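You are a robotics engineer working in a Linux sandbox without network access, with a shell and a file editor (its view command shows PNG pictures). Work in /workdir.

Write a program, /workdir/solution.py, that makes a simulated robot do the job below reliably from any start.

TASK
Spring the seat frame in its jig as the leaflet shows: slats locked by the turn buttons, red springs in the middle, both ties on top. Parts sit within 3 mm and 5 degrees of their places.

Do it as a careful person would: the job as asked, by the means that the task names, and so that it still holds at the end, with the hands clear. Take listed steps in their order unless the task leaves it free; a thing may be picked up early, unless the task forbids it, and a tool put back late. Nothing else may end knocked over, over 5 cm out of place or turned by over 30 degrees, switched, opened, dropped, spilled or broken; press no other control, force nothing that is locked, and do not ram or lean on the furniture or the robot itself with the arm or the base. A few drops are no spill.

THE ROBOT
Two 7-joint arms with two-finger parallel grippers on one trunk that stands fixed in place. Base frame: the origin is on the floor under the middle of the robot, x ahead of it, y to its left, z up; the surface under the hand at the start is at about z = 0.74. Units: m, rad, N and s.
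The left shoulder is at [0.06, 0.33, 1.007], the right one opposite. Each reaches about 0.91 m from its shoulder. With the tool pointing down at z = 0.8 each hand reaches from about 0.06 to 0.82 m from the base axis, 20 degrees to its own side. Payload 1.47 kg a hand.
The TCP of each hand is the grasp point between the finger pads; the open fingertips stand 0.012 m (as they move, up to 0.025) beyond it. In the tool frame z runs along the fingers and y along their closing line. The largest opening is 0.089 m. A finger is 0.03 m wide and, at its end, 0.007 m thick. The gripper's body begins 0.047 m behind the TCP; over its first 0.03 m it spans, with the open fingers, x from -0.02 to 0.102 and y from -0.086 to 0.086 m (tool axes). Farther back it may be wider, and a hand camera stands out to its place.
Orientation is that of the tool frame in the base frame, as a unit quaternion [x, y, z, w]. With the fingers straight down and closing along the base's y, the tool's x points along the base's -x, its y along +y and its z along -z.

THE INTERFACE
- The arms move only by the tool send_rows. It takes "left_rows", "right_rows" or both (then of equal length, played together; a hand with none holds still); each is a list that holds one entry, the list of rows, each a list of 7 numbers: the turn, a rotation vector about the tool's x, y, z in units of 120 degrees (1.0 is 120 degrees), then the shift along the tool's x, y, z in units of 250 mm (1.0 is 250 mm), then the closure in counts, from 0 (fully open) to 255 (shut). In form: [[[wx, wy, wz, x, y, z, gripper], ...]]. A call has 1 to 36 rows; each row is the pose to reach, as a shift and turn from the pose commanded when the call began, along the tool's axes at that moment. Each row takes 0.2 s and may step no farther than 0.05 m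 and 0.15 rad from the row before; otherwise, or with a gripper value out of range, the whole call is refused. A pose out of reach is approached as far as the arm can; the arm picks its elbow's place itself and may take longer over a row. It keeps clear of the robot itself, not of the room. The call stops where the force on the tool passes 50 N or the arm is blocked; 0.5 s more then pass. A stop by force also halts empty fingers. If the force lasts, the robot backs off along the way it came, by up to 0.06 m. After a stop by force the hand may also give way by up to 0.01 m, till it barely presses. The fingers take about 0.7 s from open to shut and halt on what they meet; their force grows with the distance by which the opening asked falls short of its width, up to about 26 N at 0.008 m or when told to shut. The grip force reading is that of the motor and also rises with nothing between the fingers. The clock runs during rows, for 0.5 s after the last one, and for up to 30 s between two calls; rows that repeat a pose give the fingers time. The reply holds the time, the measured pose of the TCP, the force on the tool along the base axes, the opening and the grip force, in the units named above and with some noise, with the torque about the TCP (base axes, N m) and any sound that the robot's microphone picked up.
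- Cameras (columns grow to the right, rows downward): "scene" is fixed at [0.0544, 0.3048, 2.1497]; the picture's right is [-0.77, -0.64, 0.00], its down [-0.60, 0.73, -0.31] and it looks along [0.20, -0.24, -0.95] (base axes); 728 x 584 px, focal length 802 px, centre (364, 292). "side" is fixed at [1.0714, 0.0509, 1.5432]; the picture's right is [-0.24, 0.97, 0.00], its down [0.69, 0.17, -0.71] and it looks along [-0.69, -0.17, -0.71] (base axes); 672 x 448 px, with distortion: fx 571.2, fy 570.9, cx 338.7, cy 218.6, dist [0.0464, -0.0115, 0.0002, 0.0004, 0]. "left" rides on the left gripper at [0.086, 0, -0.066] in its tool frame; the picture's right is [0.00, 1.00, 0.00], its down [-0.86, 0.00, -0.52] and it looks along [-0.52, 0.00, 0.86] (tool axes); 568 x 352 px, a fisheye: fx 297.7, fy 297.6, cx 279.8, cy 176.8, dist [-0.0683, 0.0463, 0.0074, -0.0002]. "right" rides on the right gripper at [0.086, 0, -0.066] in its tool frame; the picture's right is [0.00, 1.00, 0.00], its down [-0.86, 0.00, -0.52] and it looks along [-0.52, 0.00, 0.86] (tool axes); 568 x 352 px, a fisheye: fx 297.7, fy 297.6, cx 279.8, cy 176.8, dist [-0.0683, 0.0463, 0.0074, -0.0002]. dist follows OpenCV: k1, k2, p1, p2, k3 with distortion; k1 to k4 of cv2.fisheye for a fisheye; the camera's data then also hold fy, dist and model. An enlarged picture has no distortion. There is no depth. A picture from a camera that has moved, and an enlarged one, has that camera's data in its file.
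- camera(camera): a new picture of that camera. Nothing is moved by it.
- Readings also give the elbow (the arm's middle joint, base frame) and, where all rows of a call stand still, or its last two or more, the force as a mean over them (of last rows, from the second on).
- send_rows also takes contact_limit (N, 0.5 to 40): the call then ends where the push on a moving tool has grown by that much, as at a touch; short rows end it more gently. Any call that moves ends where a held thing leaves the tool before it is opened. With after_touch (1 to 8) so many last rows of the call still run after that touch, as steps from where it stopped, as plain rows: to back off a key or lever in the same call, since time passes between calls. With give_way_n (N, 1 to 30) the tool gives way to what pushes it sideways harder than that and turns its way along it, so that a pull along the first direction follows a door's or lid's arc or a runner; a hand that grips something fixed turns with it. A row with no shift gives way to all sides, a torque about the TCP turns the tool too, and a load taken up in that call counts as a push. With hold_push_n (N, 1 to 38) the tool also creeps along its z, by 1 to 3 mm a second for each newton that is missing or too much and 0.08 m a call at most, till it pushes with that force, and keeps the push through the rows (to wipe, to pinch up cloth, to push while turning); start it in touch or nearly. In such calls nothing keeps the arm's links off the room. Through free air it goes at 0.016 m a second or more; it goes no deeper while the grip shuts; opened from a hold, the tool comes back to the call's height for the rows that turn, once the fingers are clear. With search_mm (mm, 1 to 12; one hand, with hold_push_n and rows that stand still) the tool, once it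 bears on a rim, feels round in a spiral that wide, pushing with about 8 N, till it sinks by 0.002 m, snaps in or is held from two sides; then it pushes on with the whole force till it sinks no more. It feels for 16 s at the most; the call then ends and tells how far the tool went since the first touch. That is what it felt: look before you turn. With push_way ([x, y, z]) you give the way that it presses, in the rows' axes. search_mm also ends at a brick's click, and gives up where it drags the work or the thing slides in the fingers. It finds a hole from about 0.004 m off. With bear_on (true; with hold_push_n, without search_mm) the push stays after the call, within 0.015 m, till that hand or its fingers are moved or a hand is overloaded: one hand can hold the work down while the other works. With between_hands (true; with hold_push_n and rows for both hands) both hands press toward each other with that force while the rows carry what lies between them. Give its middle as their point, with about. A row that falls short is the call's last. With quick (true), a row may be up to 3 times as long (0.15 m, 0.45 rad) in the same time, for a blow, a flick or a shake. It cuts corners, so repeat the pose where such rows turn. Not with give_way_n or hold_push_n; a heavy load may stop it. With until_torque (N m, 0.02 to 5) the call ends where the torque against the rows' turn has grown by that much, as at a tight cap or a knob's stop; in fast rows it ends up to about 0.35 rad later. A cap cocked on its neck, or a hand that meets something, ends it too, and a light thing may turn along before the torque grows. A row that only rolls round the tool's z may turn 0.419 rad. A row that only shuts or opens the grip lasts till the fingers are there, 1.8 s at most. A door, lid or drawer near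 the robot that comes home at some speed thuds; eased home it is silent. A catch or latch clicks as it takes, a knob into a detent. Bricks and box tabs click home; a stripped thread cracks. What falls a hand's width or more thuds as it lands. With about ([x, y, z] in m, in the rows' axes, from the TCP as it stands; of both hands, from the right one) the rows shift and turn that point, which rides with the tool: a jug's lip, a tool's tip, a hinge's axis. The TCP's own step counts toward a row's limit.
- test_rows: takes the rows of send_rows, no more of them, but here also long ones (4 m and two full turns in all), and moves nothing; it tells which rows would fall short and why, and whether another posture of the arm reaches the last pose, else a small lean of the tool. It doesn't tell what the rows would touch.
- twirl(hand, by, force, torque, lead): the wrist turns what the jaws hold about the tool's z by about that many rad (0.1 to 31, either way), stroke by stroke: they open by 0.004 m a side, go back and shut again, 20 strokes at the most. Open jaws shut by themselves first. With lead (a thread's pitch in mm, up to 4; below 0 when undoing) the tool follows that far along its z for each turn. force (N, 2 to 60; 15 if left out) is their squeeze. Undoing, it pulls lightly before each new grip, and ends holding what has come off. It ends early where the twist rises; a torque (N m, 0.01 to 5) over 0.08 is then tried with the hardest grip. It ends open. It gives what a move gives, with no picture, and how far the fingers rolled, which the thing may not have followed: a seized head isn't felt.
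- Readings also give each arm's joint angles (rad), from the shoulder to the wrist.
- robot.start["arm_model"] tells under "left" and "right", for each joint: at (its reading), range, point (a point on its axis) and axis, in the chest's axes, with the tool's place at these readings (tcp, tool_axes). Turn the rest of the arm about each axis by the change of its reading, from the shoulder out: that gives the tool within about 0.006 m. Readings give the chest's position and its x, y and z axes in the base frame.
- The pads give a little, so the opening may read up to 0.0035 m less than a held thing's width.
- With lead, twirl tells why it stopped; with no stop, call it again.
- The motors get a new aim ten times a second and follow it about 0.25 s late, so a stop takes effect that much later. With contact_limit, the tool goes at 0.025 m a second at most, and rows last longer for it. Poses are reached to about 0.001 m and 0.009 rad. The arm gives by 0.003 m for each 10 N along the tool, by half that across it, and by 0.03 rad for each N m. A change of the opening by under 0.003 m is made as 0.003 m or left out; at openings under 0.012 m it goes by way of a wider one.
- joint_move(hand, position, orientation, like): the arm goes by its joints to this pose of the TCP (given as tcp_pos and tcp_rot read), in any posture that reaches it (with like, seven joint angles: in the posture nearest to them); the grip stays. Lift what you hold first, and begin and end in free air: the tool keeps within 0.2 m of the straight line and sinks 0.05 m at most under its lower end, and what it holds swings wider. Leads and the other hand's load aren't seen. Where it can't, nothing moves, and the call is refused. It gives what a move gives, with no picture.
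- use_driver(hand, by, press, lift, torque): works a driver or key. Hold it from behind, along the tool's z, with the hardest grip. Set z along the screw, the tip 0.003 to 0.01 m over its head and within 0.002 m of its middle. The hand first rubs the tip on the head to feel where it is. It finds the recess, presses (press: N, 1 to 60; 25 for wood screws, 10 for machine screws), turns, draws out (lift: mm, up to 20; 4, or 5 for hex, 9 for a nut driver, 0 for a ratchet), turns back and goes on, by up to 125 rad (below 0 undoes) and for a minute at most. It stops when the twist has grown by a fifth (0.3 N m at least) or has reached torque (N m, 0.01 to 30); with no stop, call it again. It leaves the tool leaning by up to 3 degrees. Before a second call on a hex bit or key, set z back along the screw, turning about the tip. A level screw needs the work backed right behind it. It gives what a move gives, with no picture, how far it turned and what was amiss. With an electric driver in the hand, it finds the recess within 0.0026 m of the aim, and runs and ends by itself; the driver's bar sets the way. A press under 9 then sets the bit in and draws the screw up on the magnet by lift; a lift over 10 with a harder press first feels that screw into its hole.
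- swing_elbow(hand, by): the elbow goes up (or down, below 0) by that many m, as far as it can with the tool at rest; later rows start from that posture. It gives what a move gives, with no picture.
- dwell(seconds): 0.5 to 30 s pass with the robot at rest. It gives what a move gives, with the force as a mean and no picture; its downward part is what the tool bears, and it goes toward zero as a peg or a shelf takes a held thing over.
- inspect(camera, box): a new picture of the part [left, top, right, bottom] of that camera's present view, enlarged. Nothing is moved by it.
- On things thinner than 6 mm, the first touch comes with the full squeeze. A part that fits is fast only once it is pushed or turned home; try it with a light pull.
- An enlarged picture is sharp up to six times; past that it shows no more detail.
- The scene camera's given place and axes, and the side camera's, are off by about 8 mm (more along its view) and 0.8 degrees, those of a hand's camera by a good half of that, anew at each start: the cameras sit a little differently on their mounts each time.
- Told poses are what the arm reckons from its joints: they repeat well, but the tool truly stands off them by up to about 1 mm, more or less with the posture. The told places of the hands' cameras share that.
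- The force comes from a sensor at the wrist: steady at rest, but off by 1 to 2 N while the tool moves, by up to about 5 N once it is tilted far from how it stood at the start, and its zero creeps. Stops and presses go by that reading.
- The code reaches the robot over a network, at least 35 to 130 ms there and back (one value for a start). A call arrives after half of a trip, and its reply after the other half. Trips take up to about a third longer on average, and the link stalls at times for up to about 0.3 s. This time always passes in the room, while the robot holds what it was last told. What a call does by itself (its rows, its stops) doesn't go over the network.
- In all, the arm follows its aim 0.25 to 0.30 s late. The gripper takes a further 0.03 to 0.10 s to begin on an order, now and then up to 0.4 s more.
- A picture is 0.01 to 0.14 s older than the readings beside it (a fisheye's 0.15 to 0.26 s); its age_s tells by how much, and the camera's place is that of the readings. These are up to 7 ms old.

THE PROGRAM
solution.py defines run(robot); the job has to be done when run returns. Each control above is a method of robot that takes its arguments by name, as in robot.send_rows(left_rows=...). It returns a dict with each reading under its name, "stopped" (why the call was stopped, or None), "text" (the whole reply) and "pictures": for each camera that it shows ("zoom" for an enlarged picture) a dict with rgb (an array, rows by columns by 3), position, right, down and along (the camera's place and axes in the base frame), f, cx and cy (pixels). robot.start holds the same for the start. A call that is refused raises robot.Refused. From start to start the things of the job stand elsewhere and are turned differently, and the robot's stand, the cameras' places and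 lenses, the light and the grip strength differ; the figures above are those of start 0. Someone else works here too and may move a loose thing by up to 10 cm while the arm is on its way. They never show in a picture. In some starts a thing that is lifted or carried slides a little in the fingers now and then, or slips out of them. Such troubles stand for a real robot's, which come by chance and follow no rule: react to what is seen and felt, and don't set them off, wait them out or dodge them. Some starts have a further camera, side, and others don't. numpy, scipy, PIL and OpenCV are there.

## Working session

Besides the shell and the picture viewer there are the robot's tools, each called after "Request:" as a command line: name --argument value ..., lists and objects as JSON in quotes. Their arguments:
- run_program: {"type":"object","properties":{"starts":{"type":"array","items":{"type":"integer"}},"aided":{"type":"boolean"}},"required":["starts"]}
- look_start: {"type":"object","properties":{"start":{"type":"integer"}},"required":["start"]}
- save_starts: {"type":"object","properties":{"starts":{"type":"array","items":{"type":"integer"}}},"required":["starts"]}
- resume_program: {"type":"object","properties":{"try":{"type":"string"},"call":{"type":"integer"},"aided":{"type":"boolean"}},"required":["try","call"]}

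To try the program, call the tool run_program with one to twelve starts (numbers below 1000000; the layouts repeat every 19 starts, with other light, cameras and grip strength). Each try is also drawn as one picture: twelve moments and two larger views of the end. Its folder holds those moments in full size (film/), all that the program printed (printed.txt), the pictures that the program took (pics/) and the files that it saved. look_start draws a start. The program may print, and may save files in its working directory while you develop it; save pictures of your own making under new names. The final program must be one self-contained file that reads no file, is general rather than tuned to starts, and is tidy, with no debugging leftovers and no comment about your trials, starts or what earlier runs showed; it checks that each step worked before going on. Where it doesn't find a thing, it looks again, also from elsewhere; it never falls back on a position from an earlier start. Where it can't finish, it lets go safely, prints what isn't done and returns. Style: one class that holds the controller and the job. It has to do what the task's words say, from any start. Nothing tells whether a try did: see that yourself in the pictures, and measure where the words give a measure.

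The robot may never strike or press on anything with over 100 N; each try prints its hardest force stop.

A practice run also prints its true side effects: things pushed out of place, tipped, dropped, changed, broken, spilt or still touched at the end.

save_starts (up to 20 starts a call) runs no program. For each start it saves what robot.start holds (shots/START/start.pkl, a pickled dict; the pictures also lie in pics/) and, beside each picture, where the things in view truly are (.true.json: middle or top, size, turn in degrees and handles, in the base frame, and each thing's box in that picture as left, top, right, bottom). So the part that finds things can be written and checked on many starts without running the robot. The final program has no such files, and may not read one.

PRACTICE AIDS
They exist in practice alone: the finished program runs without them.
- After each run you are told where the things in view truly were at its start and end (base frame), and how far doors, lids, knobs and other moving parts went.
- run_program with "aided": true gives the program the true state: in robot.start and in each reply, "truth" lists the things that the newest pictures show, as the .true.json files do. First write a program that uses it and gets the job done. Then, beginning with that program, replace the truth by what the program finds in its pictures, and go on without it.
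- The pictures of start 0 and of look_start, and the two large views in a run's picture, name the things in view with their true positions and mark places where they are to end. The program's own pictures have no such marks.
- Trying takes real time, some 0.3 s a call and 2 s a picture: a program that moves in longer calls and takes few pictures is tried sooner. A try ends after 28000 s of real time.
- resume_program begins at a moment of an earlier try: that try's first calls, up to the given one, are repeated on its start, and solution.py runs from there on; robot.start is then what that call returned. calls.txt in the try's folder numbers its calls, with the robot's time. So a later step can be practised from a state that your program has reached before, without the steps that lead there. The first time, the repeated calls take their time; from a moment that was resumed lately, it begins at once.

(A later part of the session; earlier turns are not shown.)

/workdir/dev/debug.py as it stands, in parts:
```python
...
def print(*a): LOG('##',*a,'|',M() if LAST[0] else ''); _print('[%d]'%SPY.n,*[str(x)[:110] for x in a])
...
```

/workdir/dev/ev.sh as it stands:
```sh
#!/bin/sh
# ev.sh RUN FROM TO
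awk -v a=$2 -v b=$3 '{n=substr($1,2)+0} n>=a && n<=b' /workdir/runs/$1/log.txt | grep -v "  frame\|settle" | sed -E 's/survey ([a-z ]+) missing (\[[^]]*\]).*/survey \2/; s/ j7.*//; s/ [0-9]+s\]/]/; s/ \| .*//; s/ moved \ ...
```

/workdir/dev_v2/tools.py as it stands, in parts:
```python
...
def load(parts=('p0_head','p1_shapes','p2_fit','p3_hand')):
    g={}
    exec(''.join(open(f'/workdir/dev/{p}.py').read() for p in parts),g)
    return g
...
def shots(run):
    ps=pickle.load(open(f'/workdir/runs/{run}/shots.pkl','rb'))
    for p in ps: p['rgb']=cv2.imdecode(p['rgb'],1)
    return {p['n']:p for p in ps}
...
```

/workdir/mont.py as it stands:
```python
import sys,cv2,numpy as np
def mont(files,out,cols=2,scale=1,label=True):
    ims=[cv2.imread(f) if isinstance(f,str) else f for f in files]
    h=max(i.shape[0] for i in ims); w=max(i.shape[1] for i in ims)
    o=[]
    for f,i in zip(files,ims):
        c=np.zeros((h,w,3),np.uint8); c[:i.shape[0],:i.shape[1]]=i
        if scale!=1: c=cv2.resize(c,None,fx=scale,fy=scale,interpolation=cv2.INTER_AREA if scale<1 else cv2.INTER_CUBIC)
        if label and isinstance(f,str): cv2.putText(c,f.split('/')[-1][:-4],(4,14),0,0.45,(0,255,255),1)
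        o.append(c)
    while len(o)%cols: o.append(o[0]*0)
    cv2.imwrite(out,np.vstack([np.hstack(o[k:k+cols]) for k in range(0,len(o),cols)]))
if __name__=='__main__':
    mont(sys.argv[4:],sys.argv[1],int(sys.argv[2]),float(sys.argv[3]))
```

```bash
cd /workdir && cat dev/tools.py && python3 - <<'E'
import sys; sys.path.insert(0,'dev')
from tools import *
import cv2, numpy as np
ims=[]
for run,ns in (('017_start17',(83,)),('017_start1',(136,)),('017_start18',(149,)),('017_start13',(54,))):
    S=pickle.load(open(f'runs/{run}/shots.pkl','rb'))
    for p in S:
        if p['n'] in ns or p['n'] in [n-0 for n in ns]:
            im=cv2.imdecode(p['rgb'],1)[:,:,::-1]; ims.append(cv2.resize(im,(700,700))); print(run,p['n'],im.shape)
cv2.imwrite('v/a.png',np.vstack([np.hstack(ims[:2]),np.hstack(ims[2:4])]))
E
```

```text
import pickle,numpy as np,cv2,sys,glob,importlib,time
sys.path.insert(0,'/workdir')
from mont import mont
np.set_printoptions(suppress=True,linewidth=200,precision=2)
def load(parts=('p0_head','p1_shapes','p2_fit','p3_hand')):
    g={}
    exec(''.join(open(f'/workdir/dev/{p}.py').read() for p in parts),g)
    return g
def tcp_of(g,p):
    r=p['reading']; h=p['cam']; m=g['pose'](r[h+'_tcp_pos']); m[:3,:3]=g['Rotation'].from_quat(r[h+'_tcp_rot']).as_matrix(); return m
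def hview(g,p,jig,fix=np.eye(4),margin=6):
    v=g['make_view'](p,jig,fix)
    if p['cam'] in('left','right'): g['hide_hand'](v,np.linalg.inv(jig)@tcp_of(g,p),p['reading'][p['cam']+'_grip_width'],margin)
    return v
def draw(g,view,items,scale=1.3,gain=1.2):
    im=cv2.resize(np.clip(view.rgb[:,:,::-1]*gain,0,255).astype(np.uint8),None,fx=scale,fy=scale,interpolation=cv2.INTER_CUBIC)
    m=cv2.resize(view.hidden,None,fx=scale,fy=scale)>0
    im[m]=np.clip(im[m].astype(int)+[40,0,40],0,255)
    for model,T in items:
        p=g['probe'](view,model,T,0.0012)
        if p is None: continue
        ok=(abs(p.miss)<np.maximum(0.0006,p.pixel))&(p.strength>7)
        for q,o in zip(p.pixels,ok):
            cv2.circle(im,tuple(int(round(x)) for x in ((q+.5)*scale-.5)*16),18,(0,255,0) if o else (255,0,255),-1,cv2.LINE_AA,4)
    return im
STARTS=(0,1,3,5,7,8,9,10,14,17); BADLEFT=(3,8,10,17)
def shots(run):
    ps=pickle.load(open(f'/workdir/runs/{run}/shots.pkl','rb'))
    for p in ps: p['rgb']=cv2.imdecode(p['rgb'],1)
    return {p['n']:p for p in ps}
def view_of(g,p):
    return hview(g,p,p['jig'],p['mount'] if p['mount'] is not None else np.eye(4))
def kind_of(g,name): return [k for k in g['KINDS'] if k.name==name][0]
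017_start17 83 (568, 568, 3)
017_start1 136 (568, 568, 3)
017_start18 149 (568, 568, 3)
017_start13 54 (568, 568, 3)
```

View /workdir/v/a.png

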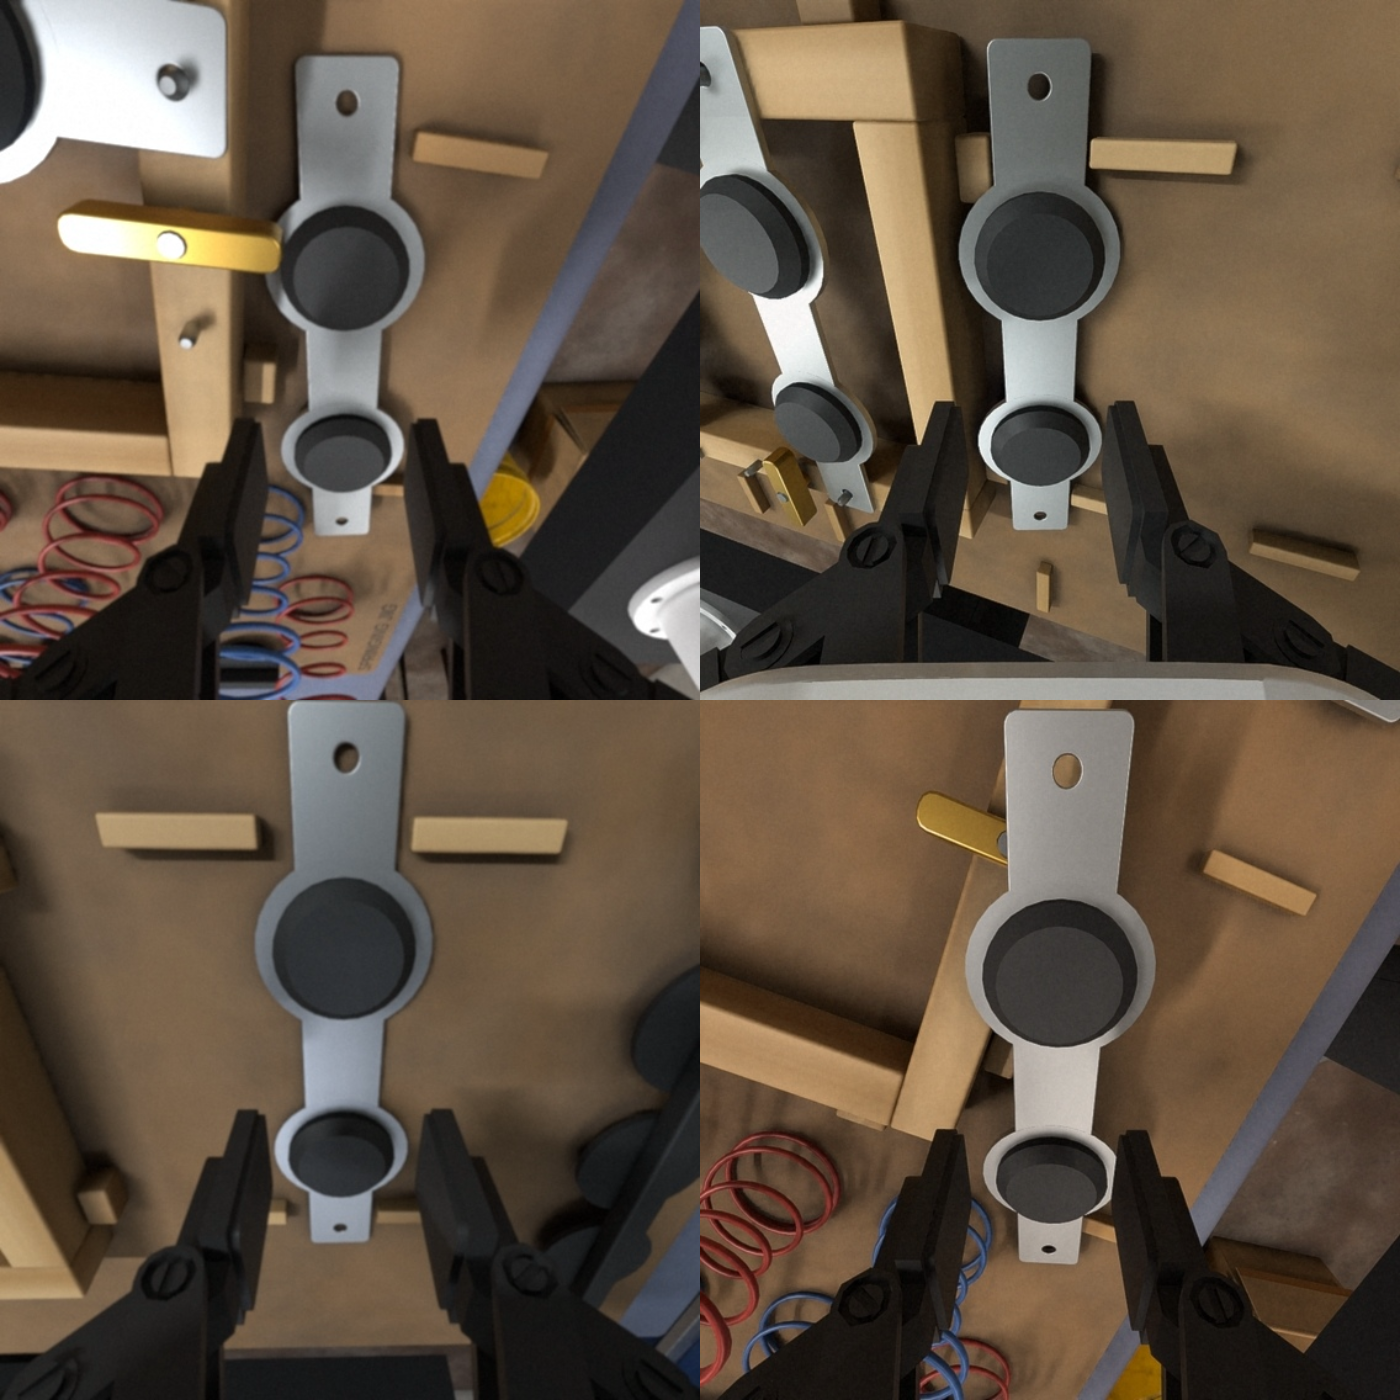

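```bash
cd /workdir && for d in runs/0{08,09,10,11,12,13,14,15,16,17}_*; do [ -f $d/log.txt ] && echo $d $(grep -c "PICK" $d/log.txt) $(grep "slipped" $d/log.txt | sed -E 's/ ## Setback: a//; s/ slipped.*//' | tr '\n' ' '); done; ls runs | head -50 | tr '\n' ' '
```

```text
runs/010_start2 15
runs/011_start0 15 [266 494s] tie
runs/011_start16 16
runs/011_start3 8
runs/011_start7 14
runs/012_start16 0
runs/013_start0 15 [338 636s] tie
runs/013_start14 24
runs/013_start16 17
runs/013_start3 17 [45 104s] slat
runs/013_start4 14
runs/013_start5 14
runs/013_start6 15 [319 598s] tie
runs/013_start9 14
runs/014_start0 15
runs/014_start10 14
runs/014_start11 15
runs/014_start12 14
runs/014_start14 15
runs/014_start2 14
runs/014_start4 15 [186 375s] red spring
runs/014_start8 14
runs/015_start13 33
runs/015_start15 16
runs/015_start17 14
runs/016_start1 26
runs/016_start13 19
runs/016_start17 38
runs/016_start18 13 [98 216s] slat
runs/017_start1 18
runs/017_start13 28
runs/017_start17 14
runs/017_start18 55 [940 1776s] red spring
002_start1 003_start1 004_start7 005_start1 006_start1 007_start1 008_start0 008_start1 008_start10 008_start14 008_start17 008_start3 008_start5 008_start7 008_start8 008_start9 009_start0 010_start2 011_start0 011_start16 011_start3 011_start7 012_start16 013_start0 013_start14 013_start16 013_start3 013_start4 013_start5 013_start6 013_start9 014_start0 014_start10 014_start11 014_start12 014_start14 014_start2 014_start4 014_start8 015_start13 015_start15 015_start17 016_start1 016_start13 016_start17 016_start18 017_start1 017_start13 017_start17 017_start18 
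```

```bash
cd /workdir && dev/ev.sh 017_start13 305 460 | cut -c1-150; echo; dev/ev.sh 017_start18 393 520 | cut -c1-150
```

```text
[307]   locate (-149.9 310.3 6.8 y-8.6 t0.3) 0.80 0.80 seen 1.00
[309]   approach False [-0.1 0.0 0.4 -3.5 5.1 2.0]
[310]   gripped w 0.052 held [-0.2 0.0 42.4]
[310]  install (-42.0 31.0 40.5 y0.0 t0.0)
[310] DROP red row 8 (-172.5 166.3 32.5 y16.2 t0.2)
[311] ## Setback: let fall
[317] survey [0, 0, 0, 0]
[317] PICK left red (-181.6 192.2 8.5 y20.7 t9.8)  pitch 10 span 52
[320]   locate (-182.0 191.9 10.4 y16.5 t10.0) 0.81 0.80 seen 1.00
[322]   approach False [0.2 -0.0 -0.6 -3.6 2.3 -4.0]
[323]   gripped w 0.0525 held [0.2 0.0 41.2]
[323]  install (-42.0 31.0 40.5 y0.0 t0.0)
[326]   load True 0.79 0.77 seen 0.90
[331]   approach False [-0.8 -0.1 1.9 0.7 0.5 1.9]
[336]   locate (-41.3 32.1 40.2 y-36.9 t0.1) 0.77 0.75 seen 1.00
[336]   released (-41.8 30.6 40.2 y-37.0 t0.1)
[336] PICK left red (48.6 163.9 2.0 y156.3 t82.6)  pitch 7 span 75
[339]   locate (43.0 160.3 17.3 y156.8 t82.5) 0.90 0.90 seen 1.00
[341]   approach False [-0.4 0.2 0.0 4.8 1.7 4.0]
[342]   gripped w 0.0747 held [-0.3 0.0 24.7]
[342]  aside (-155.0 -240.0 7.5 y0.0 t0.0) slant 90
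[346]   load True 0.87 0.87 seen 0.92
[348]   approach True [0.0 -0.5 2.4 0.4 3.5 -0.9]
[357]   forgot red (-42.4 -31.6 40.3 y29.9 t0.1) 0.19/0.2
[357]   forgot red (42.4 31.4 40.6 y110.0 t0.2) 0.15/1.3
[357]   forgot red (-41.8 30.6 40.2 y-37.0 t0.1) 0.17/0.4
[357] survey [0, 0, 0, 0]
[357] PICK right red (-47.9 -33.3 40.6 y30.0 t2.5)  pitch 3 span 52
[360]   locate (-50.1 -33.5 47.6 y35.8 t2.7) 0.74 0.73 seen 1.00
[362]   approach False [0.3 -0.0 -0.7 -7.2 1.1 -3.1]
[363]   gripped w 0.052 held [0.4 -0.0 41.1]
[363]  install (42.0 -31.0 40.5 y0.0 t0.0)
[363] DROP red row 8 (-24.0 -50.8 95.9 y36.8 t2.1)
[364] ## Setback: let fall
[370] survey [0, 0, 0, 0]
[370] PICK left red (42.7 40.6 11.1 y124.7 t2.4)  pitch 2 span 52
[373] ## Setback: a red is not where it was expected
[379] survey [0, 0, 0, 0]
[379] PICK left red (-51.3 29.2 37.2 y-40.8 t2.5)  pitch 3 span 52
[382]   locate (-55.2 27.8 49.6 y-34.3 t2.6) 0.82 0.79 seen 1.00
[384]   approach False [-0.2 -0.0 -0.6 -1.0 -3.8 4.1]
[385]   gripped w 0.0508 held [-0.4 0.0 41.4]
[385]  install (-42.0 31.0 40.5 y0.0 t0.0)
[388]   load True 0.85 0.84 seen 0.90
[393]   approach True [4.0 -0.5 9.1 -7.8 9.2 -8.0]
[395]   load True 0.76 0.76 seen 0.88
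[401]   approach True [-2.9 0.3 14.0 1.7 2.2 1.6]
[403]   load True 0.76 0.75 seen 0.87
[408]   approach True [-4.0 0.3 12.3 -4.9 -4.5 -0.2]
[410]   load True 0.70 0.58 seen 0.87
[410] ## Setback: a red won't go into its place
[410]  aside (-165.0 110.0 7.5 y0.0 t0.0) slant 25
[413]   load True 0.74 0.73 seen 0.88
[415]   approach True [-1.9 -0.6 2.0 0.0 2.1 -1.1]
[423] survey [0, 0, 0, 0]
[423] PICK left red (-167.7 110.0 2.9 y-37.7 t0.2)  pitch 0 span 52
[426]   locate (-168.8 109.7 6.7 y-36.7 t0.2) 0.79 0.79 seen 1.00
[428]   approach False [0.3 0.1 -0.3 2.1 5.8 -2.8]
[429]   gripped w 0.0505 held [0.6 -0.0 41.4]
[429]  install (-42.0 31.0 40.5 y0.0 t0.0)
[432]   load True 0.79 0.52 seen 0.90
[437]   approach True [4.1 0.8 6.5 3.1 14.2 0.1]
[439]   load True 0.78 0.39 seen 0.87
[445]   approach True [-2.7 0.5 13.8 3.5 -2.6 4.9]
[447]   load True 0.77 0.74 seen 0.87
[453]   approach True [-3.3 -1.4 12.5 2.9 -4.0 -4.1]
[455]   load True 0.73 0.44 seen 0.88
[455] ## Setback: a red won't go into its place
[455]  aside (-165.0 110.0 7.5 y0.0 t0.0) slant 24
[458]   load True 0.74 0.51 seen 0.87
[460]   approach True [-0.7 -0.4 2.3 3.6 -0.5 4.2]

[393]   approach False [-0.2 0.5 0.3 4.8 -5.2 -4.1]
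[394]   gripped w 0.05 held [-0.4 0.0 42.0]
[394]  install (-42.0 -31.0 40.5 y0.0 t0.0)
[394] DROP red row 6 (-166.2 24.4 32.6 y11.8 t0.3)
[395] ## Setback: let fall
[401] survey [0, 0, 0, 0]
[401] PICK right red (-182.1 42.8 5.6 y14.0 t9.8)  pitch 10 span 52
[404]   locate (-180.7 43.1 10.8 y14.3 t9.8) 0.77 0.76 seen 1.00
[406]   approach False [0.2 0.6 0.5 -6.7 4.5 0.1]
[407]   gripped w 0.0516 held [0.4 -0.0 42.2]
[407]  install (-42.0 -31.0 40.5 y0.0 t0.0)
[410]   load True 0.81 0.78 seen 0.89
[412]   approach True [-0.7 -0.3 1.7 2.0 -1.7 0.1]
[416]   locate (-41.6 -31.1 39.9 y65.9 t0.2) 0.74 0.73 seen 1.00
[416]   released (-41.6 -30.7 39.7 y65.7 t0.2)
[416] PICK right red (-186.8 365.5 -9.6 y-68.6 t87.6)  pitch 45 span 52
[417] TEXT t: 833.3 left_tcp_pos: [0.1998, 0.6202, 1.0799] left_tcp_rot: [1.0, 0.001, -0.002, 0.0] left_contact_force: [-1.0,
[417] ## Setback: the right arm fell short
[424] survey [0, 0, 0, 0]
[424] PICK left red (-186.8 365.5 -9.6 y-68.6 t87.6)  pitch 0 span 52
[427]   locate (-187.0 364.8 -5.8 y-68.4 t87.6) 0.90 0.90 seen 1.00
[429]   approach False [-0.2 0.1 -0.3 5.0 -7.4 3.3]
[430]   gripped w 0.0524 held [-36.3 0.0 6.8]
[430]  aside (-185.0 360.0 7.5 y0.0 t0.0) slant 88
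[433]   load True 0.39 0.39 seen 0.80
[435]   approach True [-0.1 0.1 1.9 6.3 -3.3 -3.5]
[443] survey [0, 0, 0, 0]
[443] PICK left red (-185.4 361.3 -11.1 y-75.3 t87.6)  pitch 0 span 52
[446]   locate (-184.9 360.4 -5.3 y-75.3 t87.5) 0.91 0.90 seen 1.00
[448]   approach False [0.3 1.5 -0.2 -0.1 2.0 5.6]
[449]   gripped w 0.052 held [36.3 0.0 3.8]
[449]  aside (-185.0 360.0 7.5 y0.0 t0.0) slant 87
[452]   load True 0.84 0.84 seen 0.85
[454]   approach False [-0.6 0.2 0.7 -3.7 0.0 0.2]
[462] survey [0, 0, 0, 0]
[462] PICK left red (-185.0 360.7 -9.7 y-72.2 t87.6)  pitch 0 span 52
[465]   locate (-184.7 360.2 -5.4 y-72.5 t87.5) 0.91 0.91 seen 1.00
[467]   approach False [-0.7 -0.0 0.0 -5.6 -4.5 -2.0]
[468]   gripped w 0.0524 held [35.2 -0.0 4.3]
[468]  aside (-185.0 360.0 7.5 y0.0 t0.0) slant 88
[471]   load True 0.84 0.81 seen 0.86
[473]   approach False [-0.1 0.1 0.4 1.5 -6.1 3.3]
[481] survey [0, 0, 0, 0]
[481] PICK right red (-185.5 360.9 -11.6 y-73.8 t87.6)  pitch 0 span 52
[485]   locate (-184.4 359.9 -5.7 y-74.1 t87.8) 0.94 0.93 seen 1.00
[487]   approach False [0.1 0.0 0.8 0.4 -4.0 -2.8]
[488]   gripped w 0.0524 held [36.0 0.0 5.3]
[488]  aside (-185.0 360.0 7.5 y0.0 t0.0) slant 88
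[491]   load True 0.91 0.88 seen 0.88
[493]   approach False [-0.1 -0.5 0.3 -2.3 -4.3 -1.9]
[502] survey [0, 0, 0, 0]
[502] PICK right red (-185.7 360.1 -10.9 y-75.5 t87.6)  pitch 0 span 52
[506]   locate (-184.9 359.3 -6.0 y-75.5 t87.8) 0.94 0.94 seen 1.00
[508]   approach False [0.4 0.6 -0.2 -4.5 7.7 3.0]
[509]   gripped w 0.052 held [36.4 0.0 4.0]
[509]  aside (-185.0 360.0 7.5 y0.0 t0.0) slant 87
[512]   load True 0.91 0.35 seen 0.86
[514]   approach False [0.3 0.1 1.2 -6.8 -5.9 2.2]
```

```bash
cd /workdir && cat > dev/pic.py <<'E'
import sys,pickle,cv2,numpy as np
# pic.py RUN n n n ... [RUN n ...]
ims=[];S=None
for a in sys.argv[1:]:
    if '_' in a: S={p['n']:p for p in pickle.load(open(f'/workdir/runs/{a}/shots.pkl','rb'))}; continue
    n=min(S,key=lambda k:abs(k-int(a))); im=cv2.imdecode(S[n]['rgb'],1)[:,:,::-1]
    im=cv2.resize(im,(560,int(560*im.shape[0]/im.shape[1]))); c=np.zeros((560,560,3),np.uint8); c[:im.shape[0]]=im[:560]
    cv2.putText(c,f"{n} {S[n]['cam']}",(5,22),0,0.7,(0,255,255),2); ims.append(c)
w=3 if len(ims)>4 or len(ims)==3 else 2
while len(ims)%w: ims.append(ims[0]*0)
cv2.imwrite('/workdir/v/a.png',np.vstack([np.hstack(ims[i:i+w]) for i in range(0,len(ims),w)]))
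E
python3 dev/pic.py 017_start13 315 316 339 345 355 356; grep -n "" runs/017_start13/calls.txt | sed -n 338,352p | cut -c1-250
```

```text
338:338 678.9 s dwell
339:339 679.0 s inspect
340:340 680.4 s send_rows
341:341 685.6 s send_rows
342:342 687.2 s send_rows
343:343 694.2 s send_rows
344:344 697.1 s send_rows
345:345 698.2 s dwell
346:346 698.3 s inspect
347:347 699.8 s send_rows
348:348 703.2 s send_rows
349:349 704.3 s send_rows
350:350 706.1 s send_rows
351:351 712.4 s send_rows
352:352 714.7 s send_rows
```

View /workdir/v/a.png

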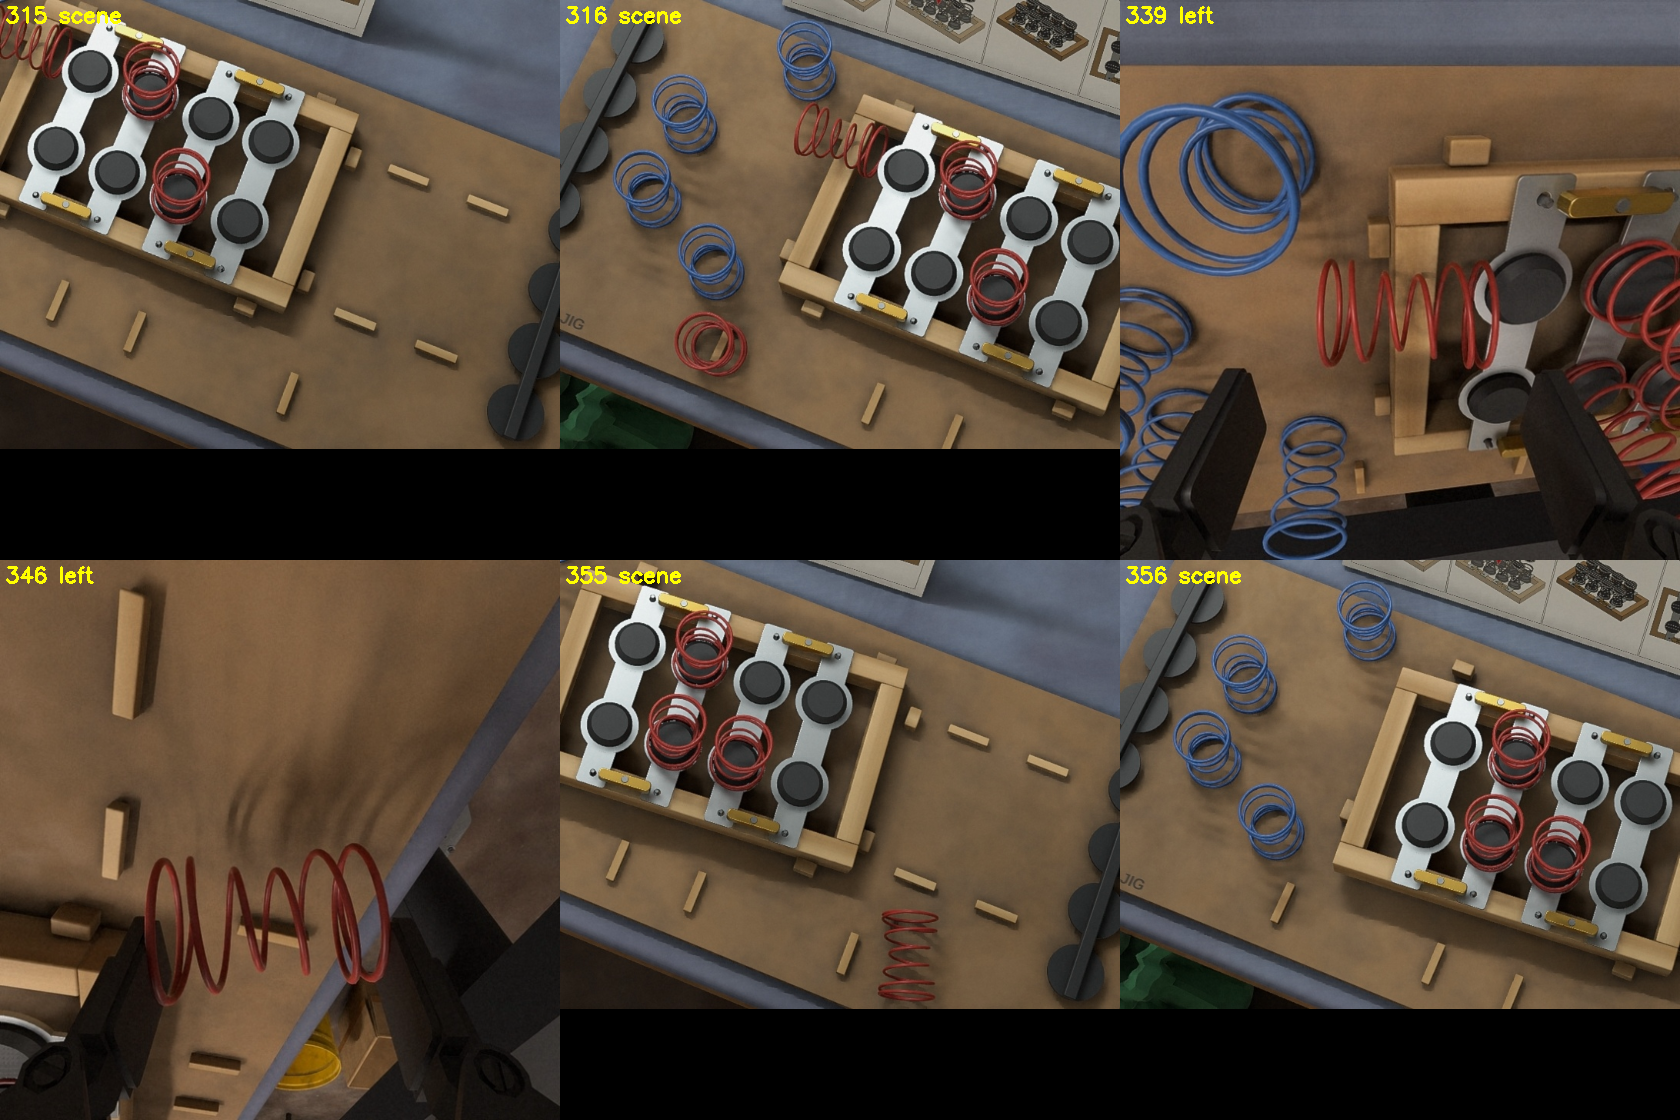

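```bash
cd /workdir && cat dev/p2_fit.py; cat /tmp/sub.py
```

```text
# ---------------------------------------------------------------- pictures

FAIR_MATCH = 0.47
RANDOM = np.random.default_rng(0)


def make_view(picture, jig, fix=np.eye(4)):
    """A pinhole picture in jig axes: its told pose, its corrected pose and its colour channels."""
    told = pose(picture["position"])
    axes = np.array([picture["right"], picture["down"], picture["along"]], float).T
    told[:3, :3] = Rotation.from_matrix(axes).as_matrix()
    told = np.linalg.inv(jig) @ told
    rgb = cv2.GaussianBlur(np.asarray(picture["rgb"], np.float32), (0, 0), 0.7)
    return Record(rgb=rgb, channels=colour_channels(rgb), told=told, pose=told @ fix, f=picture["f"],
                  centre=np.array([picture["cx"], picture["cy"]]) - 0.5,
                  hidden=np.zeros(rgb.shape[:2], np.uint8), taken=np.zeros(rgb.shape[:2], np.uint8))


def project(view, points):
    """Pixels and depths of points."""
    local = (points - view.pose[:3, 3]) @ view.pose[:3, :3]
    depth = np.maximum(local[..., 2], 1e-3)
    return view.f * local[..., :2] / depth[..., None] + view.centre, depth


def sample(image, pixels, outside=0):
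    pixels = np.clip(pixels, -9999, 9999).astype(np.float32)
    return cv2.remap(image, pixels, None, cv2.INTER_LINEAR, borderValue=outside)


def flagged(mask, pixels):
    """Which of these pixels are set in the mask or lie outside the picture."""
    height, width = mask.shape
    column, row = np.round(np.clip(pixels, -1, 9999)).astype(int).T
    inside = (column > 2) & (row > 2) & (column < width - 3) & (row < height - 3)
    return ~inside | (mask[row.clip(0, height - 1), column.clip(0, width - 1)] > 0)


def hide(view, points, margin):
    """Marks the convex hull of these points as out of sight."""
    hull = cv2.convexHull(np.clip(project(view, points)[0], -9999, 9999).astype(np.int32))
    cv2.fillConvexPoly(view.hidden, hull, 1)
    cv2.polylines(view.hidden, [hull], True, 1, 2 * margin)


def claim(views, model, matrix):
    """Marks a thing's outline as explained, so that no second thing is found on it."""
    points, width = (model.wire, 2.7 * MM) if hasattr(model, "wire") else (model.top, 4.5 * MM)
    for view in views:
        pixels, depth = project(view, carry(matrix, points))
        for pixel, radius in zip(np.clip(pixels, -999, 9999), width * view.f / np.maximum(depth, 0.05)):
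            cv2.circle(view.taken, tuple(int(p + 0.5) for p in pixel), int(radius + 0.5), 1, -1)


def probe(view, model, matrix, reach):
    """Looks across the model's outline for edges (for wire: ridges) within reach of it.

    Gives for each sample in sight how far off the feature lies, how that distance changes
    with the pose, the size of a pixel there and the feature's strength.
    """
    eye = carry(np.linalg.inv(matrix), view.pose[:3, 3])
    is_wire = hasattr(model, "wire")
    if is_wire:
        points, tangents, usable = model.wire, model.tangent, True
        channel = np.full(len(points), model.channel)
    else:
        near = (model.out * (eye - model.top)).sum(1) > 0
        points, usable = np.where(near[:, None], model.foot, model.top), ~(near & model.far_only)
        tangents, channel = np.cross(UP, model.out) * np.sign(eye[2]), model.channel
    pixels, depth = project(view, carry(matrix, points))
    usable = usable & ~flagged(view.hidden, pixels) & (depth > 0.02)
    if not usable.any():
        return None
    points, tangents, channel, pixels, depth = (a[usable] for a in (points, tangents, channel, pixels, depth))
    along = project(view, carry(matrix, points + 0.1 * MM * tangents))[0] - pixels
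    along /= np.linalg.norm(along, axis=1, keepdims=True) + 1e-12
    across = np.c_[-along[:, 1], along[:, 0]]
    scale = view.f / depth
    span = np.maximum(reach * scale, 2.0)
    steps = np.linspace(-1, 1, 25)
    offsets = span[:, None] * steps
    width = np.maximum(WIRE * scale * 1.5, 2.0) if is_wire else np.maximum(span / 12, 1.0)
    taps = ((-1, -0.5), (0, 1), (1, -0.5)) if is_wire else ((-1, 1), (1, -1))
    response = np.zeros(offsets.shape, np.float32)
    for index in np.unique(channel):
        rows, total = channel == index, 0
        for (tap, weight), slide in product(taps, (-1, 1)):
            where = (offsets[rows] + tap * width[rows, None])[..., None] * across[rows, None]
            where += (pixels[rows] + slide * along[rows])[:, None]
            total = total + weight / 2 * sample(view.channels[index], where)
        response[rows] = np.linalg.norm(total, axis=2) if index == CONTRAST else total
    peaks = (response[:, 1:-1] >= response[:, :-2]) & (response[:, 1:-1] > response[:, 2:])
    best = np.argmax(response[:, 1:-1] * peaks * np.exp(-steps[1:-1] ** 2), axis=1) + 1
    rows = np.arange(len(best))
    before, strength, after = (response[rows, best + k] for k in (-1, 0, 1))
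    fraction = np.clip(0.5 * (before - after) / np.minimum(before - 2 * strength + after, -1e-6), -1, 1)
    ray = (pixels - view.centre) / view.f
    pull = np.c_[across, -(across * ray).sum(1)] @ view.pose[:3, :3].T @ matrix[:3, :3]
    return Record(miss=(steps[best] + fraction / 12) * span / scale, slope=np.c_[pull, np.cross(points, pull)],
                  pixel=1 / scale, strength=strength * peaks[rows, best - 1], usable=usable, pixels=pixels,
                  free=~flagged(view.taken, pixels))


def fit(views, model, start, sigma, reach=4 * MM):
    """The pose near the start, held to it by sigma, at which the model meets the pictures.

    With it come the share of the outline that was in sight, the share of that which
    matched, the share that matched and is not claimed by another thing, and the
    information matrix.
    """
    matrix, stiffness = start, np.diag(1 / sigma ** 2)
    spans = [reach]
    while spans[-1] > 1.2 * MM:
        spans.append(spans[-1] * 0.7)
    for span in spans + spans[-1:]:
        probes = [p for p in (probe(view, model, matrix, span) for view in views) if p]
        if not probes:
            return Record(pose=start, seen=0.0, match=0.0, own=0.0, information=np.zeros((6, 6)))
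        found = joined(probes)
        trust = np.clip((found.strength - 3) / 12, 0, 1)
        noise = np.maximum(span / 4, 0.5 * found.pixel)
        step, drift = np.zeros(6), gap(start, matrix)
        for softness in (3, 2, 1, 1):
            left = (found.miss - found.slope @ step) / (softness * noise)
            weight = trust / (1 + left ** 2) ** 2 / (2 * noise) ** 2
            information = found.slope.T @ (found.slope * weight[:, None])
            step = np.linalg.solve(information + stiffness,
                                   found.slope.T @ (weight * found.miss) - stiffness @ drift)
        matrix = matrix @ nudge(step)
    close = abs(found.miss - found.slope @ step) < np.maximum(0.6 * MM, found.pixel)
    matched = close & (found.strength > 7)
    return Record(pose=matrix, seen=np.any([p.usable for p in probes], axis=0).mean(), match=matched.mean(),
                  own=(matched & found.free).mean(), information=information)


def refit(views, model, start, sigma, pitch, reach=2 * MM):
    """A fit near the start, or one pitch along from it where clearly more of the outline matches."""
    fits = [fit(views, model, start @ flat(shift), sigma, reach) for shift in ((0, pitch, -pitch) if pitch else (0,))]
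    return max(fits, key=lambda found: found.own * found.seen * (1.08 if found is fits[0] else 1))


def wire_map(view, channel):
    """Where the picture shows unclaimed wire of this colour, from 0 to 1."""
    ridges = cv2.morphologyEx(view.channels[channel], cv2.MORPH_TOPHAT, np.ones((17, 17), np.uint8))
    coloured = view.channels[channel] > 0
    return np.clip((ridges - 12) / 25, 0, 1) * coloured * (view.hidden == 0) * (view.taken == 0)


def scorer(views, model, near, slack):
    """A quick rating of many poses of the model near a point, forgiving errors up to the slack."""
    if hasattr(model, "wire"):
        points = model.wire[::3]
        maps = []
        for view in views:
            wire = wire_map(view, model.channel)
            blur = 0.5 * slack * view.f / np.linalg.norm(near - view.pose[:3, 3])
            maps.append(cv2.GaussianBlur(wire, (0, 0), blur) - 0.5 * cv2.GaussianBlur(wire, (0, 0), 4 * blur))
    else:
        chosen = np.flatnonzero(~model.fine)
        chosen = chosen[::len(chosen) // 60 + 1]
        points = np.vstack([model.top[chosen] + side * slack * model.out[chosen] for side in (-1, 1)])
        channel = model.channel[chosen]
        maps = [{c: np.where((view.hidden | view.taken)[..., None], np.nan, np.atleast_3d(view.channels[c]))
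                 for c in set(channel)} for view in views]
    points = np.c_[points, np.ones(len(points))].astype(np.float32)

    def evidence(view, images, poses):
        local = (np.linalg.inv(view.pose)[:3] @ poses).astype(np.float32).reshape(-1, 4) @ points.T
        x, y, z = np.moveaxis(local.reshape(len(poses), 3, -1), 1, 0)
        scale = np.float32(view.f) / np.maximum(z, np.float32(0.02))
        pixels = cv2.merge([x * scale + np.float32(view.centre[0]), y * scale + np.float32(view.centre[1])])
        if hasattr(model, "wire"):
            return sample(images, pixels, -0.1)
        inner, outer = np.split(pixels, 2, axis=1)
        steps = [sample(images[c], inner[:, channel == c], np.nan) - sample(images[c], outer[:, channel == c], np.nan)
                 for c in images]
        steps = [np.linalg.norm(step, axis=2) if step.ndim == 3 else step for step in steps]
        return np.fmin(np.fmax(np.hstack(steps) / 25, 0), 1)

    def rate(poses):
        return np.concatenate([np.max([evidence(view, images, poses[k:k + 4000])
                                       for view, images in zip(views, maps)], axis=0).mean(1)
                               for k in range(0, len(poses), 4000)])
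    return rate


def distinct(poses, scores, count, spacing):
    """The best poses, no two of them closer together than the spacing."""
    marks = (poses[:, :3] @ np.array([[0, 0.04, 0], [0, 0, 0], [0, 0, 0.04], [1, 1, 1]])).reshape(-1, 9)
    left, chosen = np.argsort(-scores)[:20000], []
    while len(left) and len(chosen) < count:
        chosen.append(left[0])
        left = left[abs(marks[left] - marks[left[0]]).max(1) > spacing]
    return poses[chosen], scores[chosen]


def search(views, model, guesses, sigma, slack=3 * MM, count=6):
    """Fits of the model, best first, that grow from the most promising of many guessed poses."""
    if not len(guesses):
        return []
    rate = scorer(views, model, np.median(guesses[:, :3, 3], axis=0), slack)
    poses, scores = distinct(guesses, rate(guesses), 10 * count, 2 * slack)
    jitter = np.minimum(sigma, slack / np.array([1, 1, 1, 0.04, 0.04, 0.04]))
    for size in (0.8, 0.6, 0.4, 0.25):
        trials = poses[:, None] @ shaken(jitter * size, 60)
        rated = rate(trials.reshape(-1, 4, 4)).reshape(len(poses), -1)
        poses, scores = trials[np.arange(len(poses)), rated.argmax(1)], rated.max(1)
    fits = [fit(views, model, start, sigma, 1.3 * slack) for start in distinct(poses, scores, count, 2 * slack)[0]]
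    return sorted(fits, key=merit, reverse=True)


def merit(found):
    return found.own * min(1.0, 3 * found.seen)


def shaken(sigma, count):
    """Random small poses, the first of them none at all."""
    return nudge(np.r_[np.zeros((1, 6)), RANDOM.normal(size=(count - 1, 6)) * sigma])


def spots(low, high, step):
    """A grid of horizontal positions."""
    return np.stack(np.meshgrid(*(np.arange(a, b + step / 2, step) for a, b in zip(low, high))), -1).reshape(-1, 2)


def scattered(positions, attitudes):
    """Each of these poses shifted to each of these horizontal positions."""
    poses = np.tile(np.array(attitudes, np.float32), (len(positions), 1, 1, 1))
    poses[:, :, :2, 3] += positions[:, None]
    return poses.reshape(-1, 4, 4)


def find_parts(views, kind, missing):
    """Poses of unclaimed parts of a kind in views from one eye: resting level, else anyhow."""
    eye, resting = views[0].pose[:3, 3], BOARD - kind.base
    positions = spots((-0.3, -0.9), (0.45, 0.9), 3 * MM if kind.round else 6 * MM)
    promise = np.zeros(len(positions))
    for view in views:
        pixels = project(view, np.c_[positions, np.full(len(positions), resting)])[0]
        here = ~flagged(view.hidden, pixels)
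        if kind.round:
            size = int(0.04 * view.f / np.linalg.norm(eye - (0, 0, resting))) + 1
            density = cv2.blur(wire_map(view, kind.model.channel), (size, size))
            promise[here] = np.maximum(promise[here], density[tuple(np.round(pixels[here]).astype(int).T[::-1])])
        else:
            promise[here] = 1
    positions = np.r_[positions[promise > 0.06], [(0, 0)]]

    def tumbled(leads):
        """Guesses on the lines of sight through the leads, at any height and tilted."""
        if kind.round:
            guesses = scattered(positions, [flat(z=resting)])[RANDOM.integers(len(positions), size=300000)]
            tilt = np.where(RANDOM.random(len(guesses)) < 0.5, 0, RANDOM.random(len(guesses)))
            angles = np.c_[RANDOM.uniform(0, 7, len(tilt)), np.arccos(tilt), RANDOM.uniform(0, 7, len(tilt))]
            guesses[:, :3, :3] = Rotation.from_euler("ZYZ", angles).as_matrix()
        else:
            shakes = shaken(spread((6, 6, 0), (18, 10, 3)), 10000)
            guesses = np.concatenate([found.pose @ shakes for found in leads])
        heights = RANDOM.uniform(TABLE - 0.7 * kind.base, 0.06 if kind.round else 0.09, len(guesses))
        sight = guesses[:, :3, 3] - eye
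        guesses[:, :3, 3] = eye + sight * ((heights - eye[2]) / sight[:, 2])[:, None]
        return guesses

    turns = [flat(yaw=a * DEG) for a in (range(0, 360, 60) if kind.round else range(0, 180, 5))]
    level = np.r_[scattered(positions, [raised(turn, resting) for turn in turns]),
                  [place @ turn for place in kind.places for turn in turns]]
    poses = []
    while len(poses) < missing:
        before = len(poses)
        leads = search(views, kind.model, level, kind.sigma, count=10)
        if merit(leads[0]) < kind.sure:
            loose = spread((5, 5, 30), (10, 10, 30 if kind.round else 3))
            leads = sorted(leads[:1] + search(views, kind.model, tumbled(leads[:4]), loose), key=merit)[-1:]
        for lead in leads:
            found = refit(views, kind.model, lead.pose, kind.sigma, kind.pitch)
            if len(poses) < missing and merit(found) > (kind.sure if len(poses) > before else FAIR_MATCH):
                poses.append(upright(kind, found.pose))
                claim(views, kind.model, found.pose)
        if len(poses) == before:
            break
    return poses


def button_angle(views, index, frame=np.eye(4)):
    """How far a button is turned, clockwise from above; None if it can't be made out."""
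    model, sigma = button_model(), spread((1.2, 1.2, 0.5), (0.2, 0.2, 5))
    guesses = np.array([frame @ flat(*BUTTONS[index], 0, -angle) for angle in np.linspace(0, LOCKED, 19)])
    fits = search(views, model, guesses, sigma, count=3) + [fit(views, model, end, sigma) for end in guesses[[0, -1]]]
    found = max(fits, key=merit)
    if merit(found) < FAIR_MATCH:
        return None
    angle = wrap(heading(frame) - heading(found.pose) - LOCKED / 2, np.pi) + LOCKED / 2
    return 0.0 if angle < 5 * DEG else LOCKED if angle > LOCKED - 5 * DEG else angle
def sub(path, old, new, count=1):
    path='/workdir/dev/'+path
    s=open(path).read()
    assert s.count(old)>=1, (path, old)
    assert count!=1 or s.count(old)==1, (path, old, s.count(old))
    open(path,'w').write(s.replace(old,new))
```

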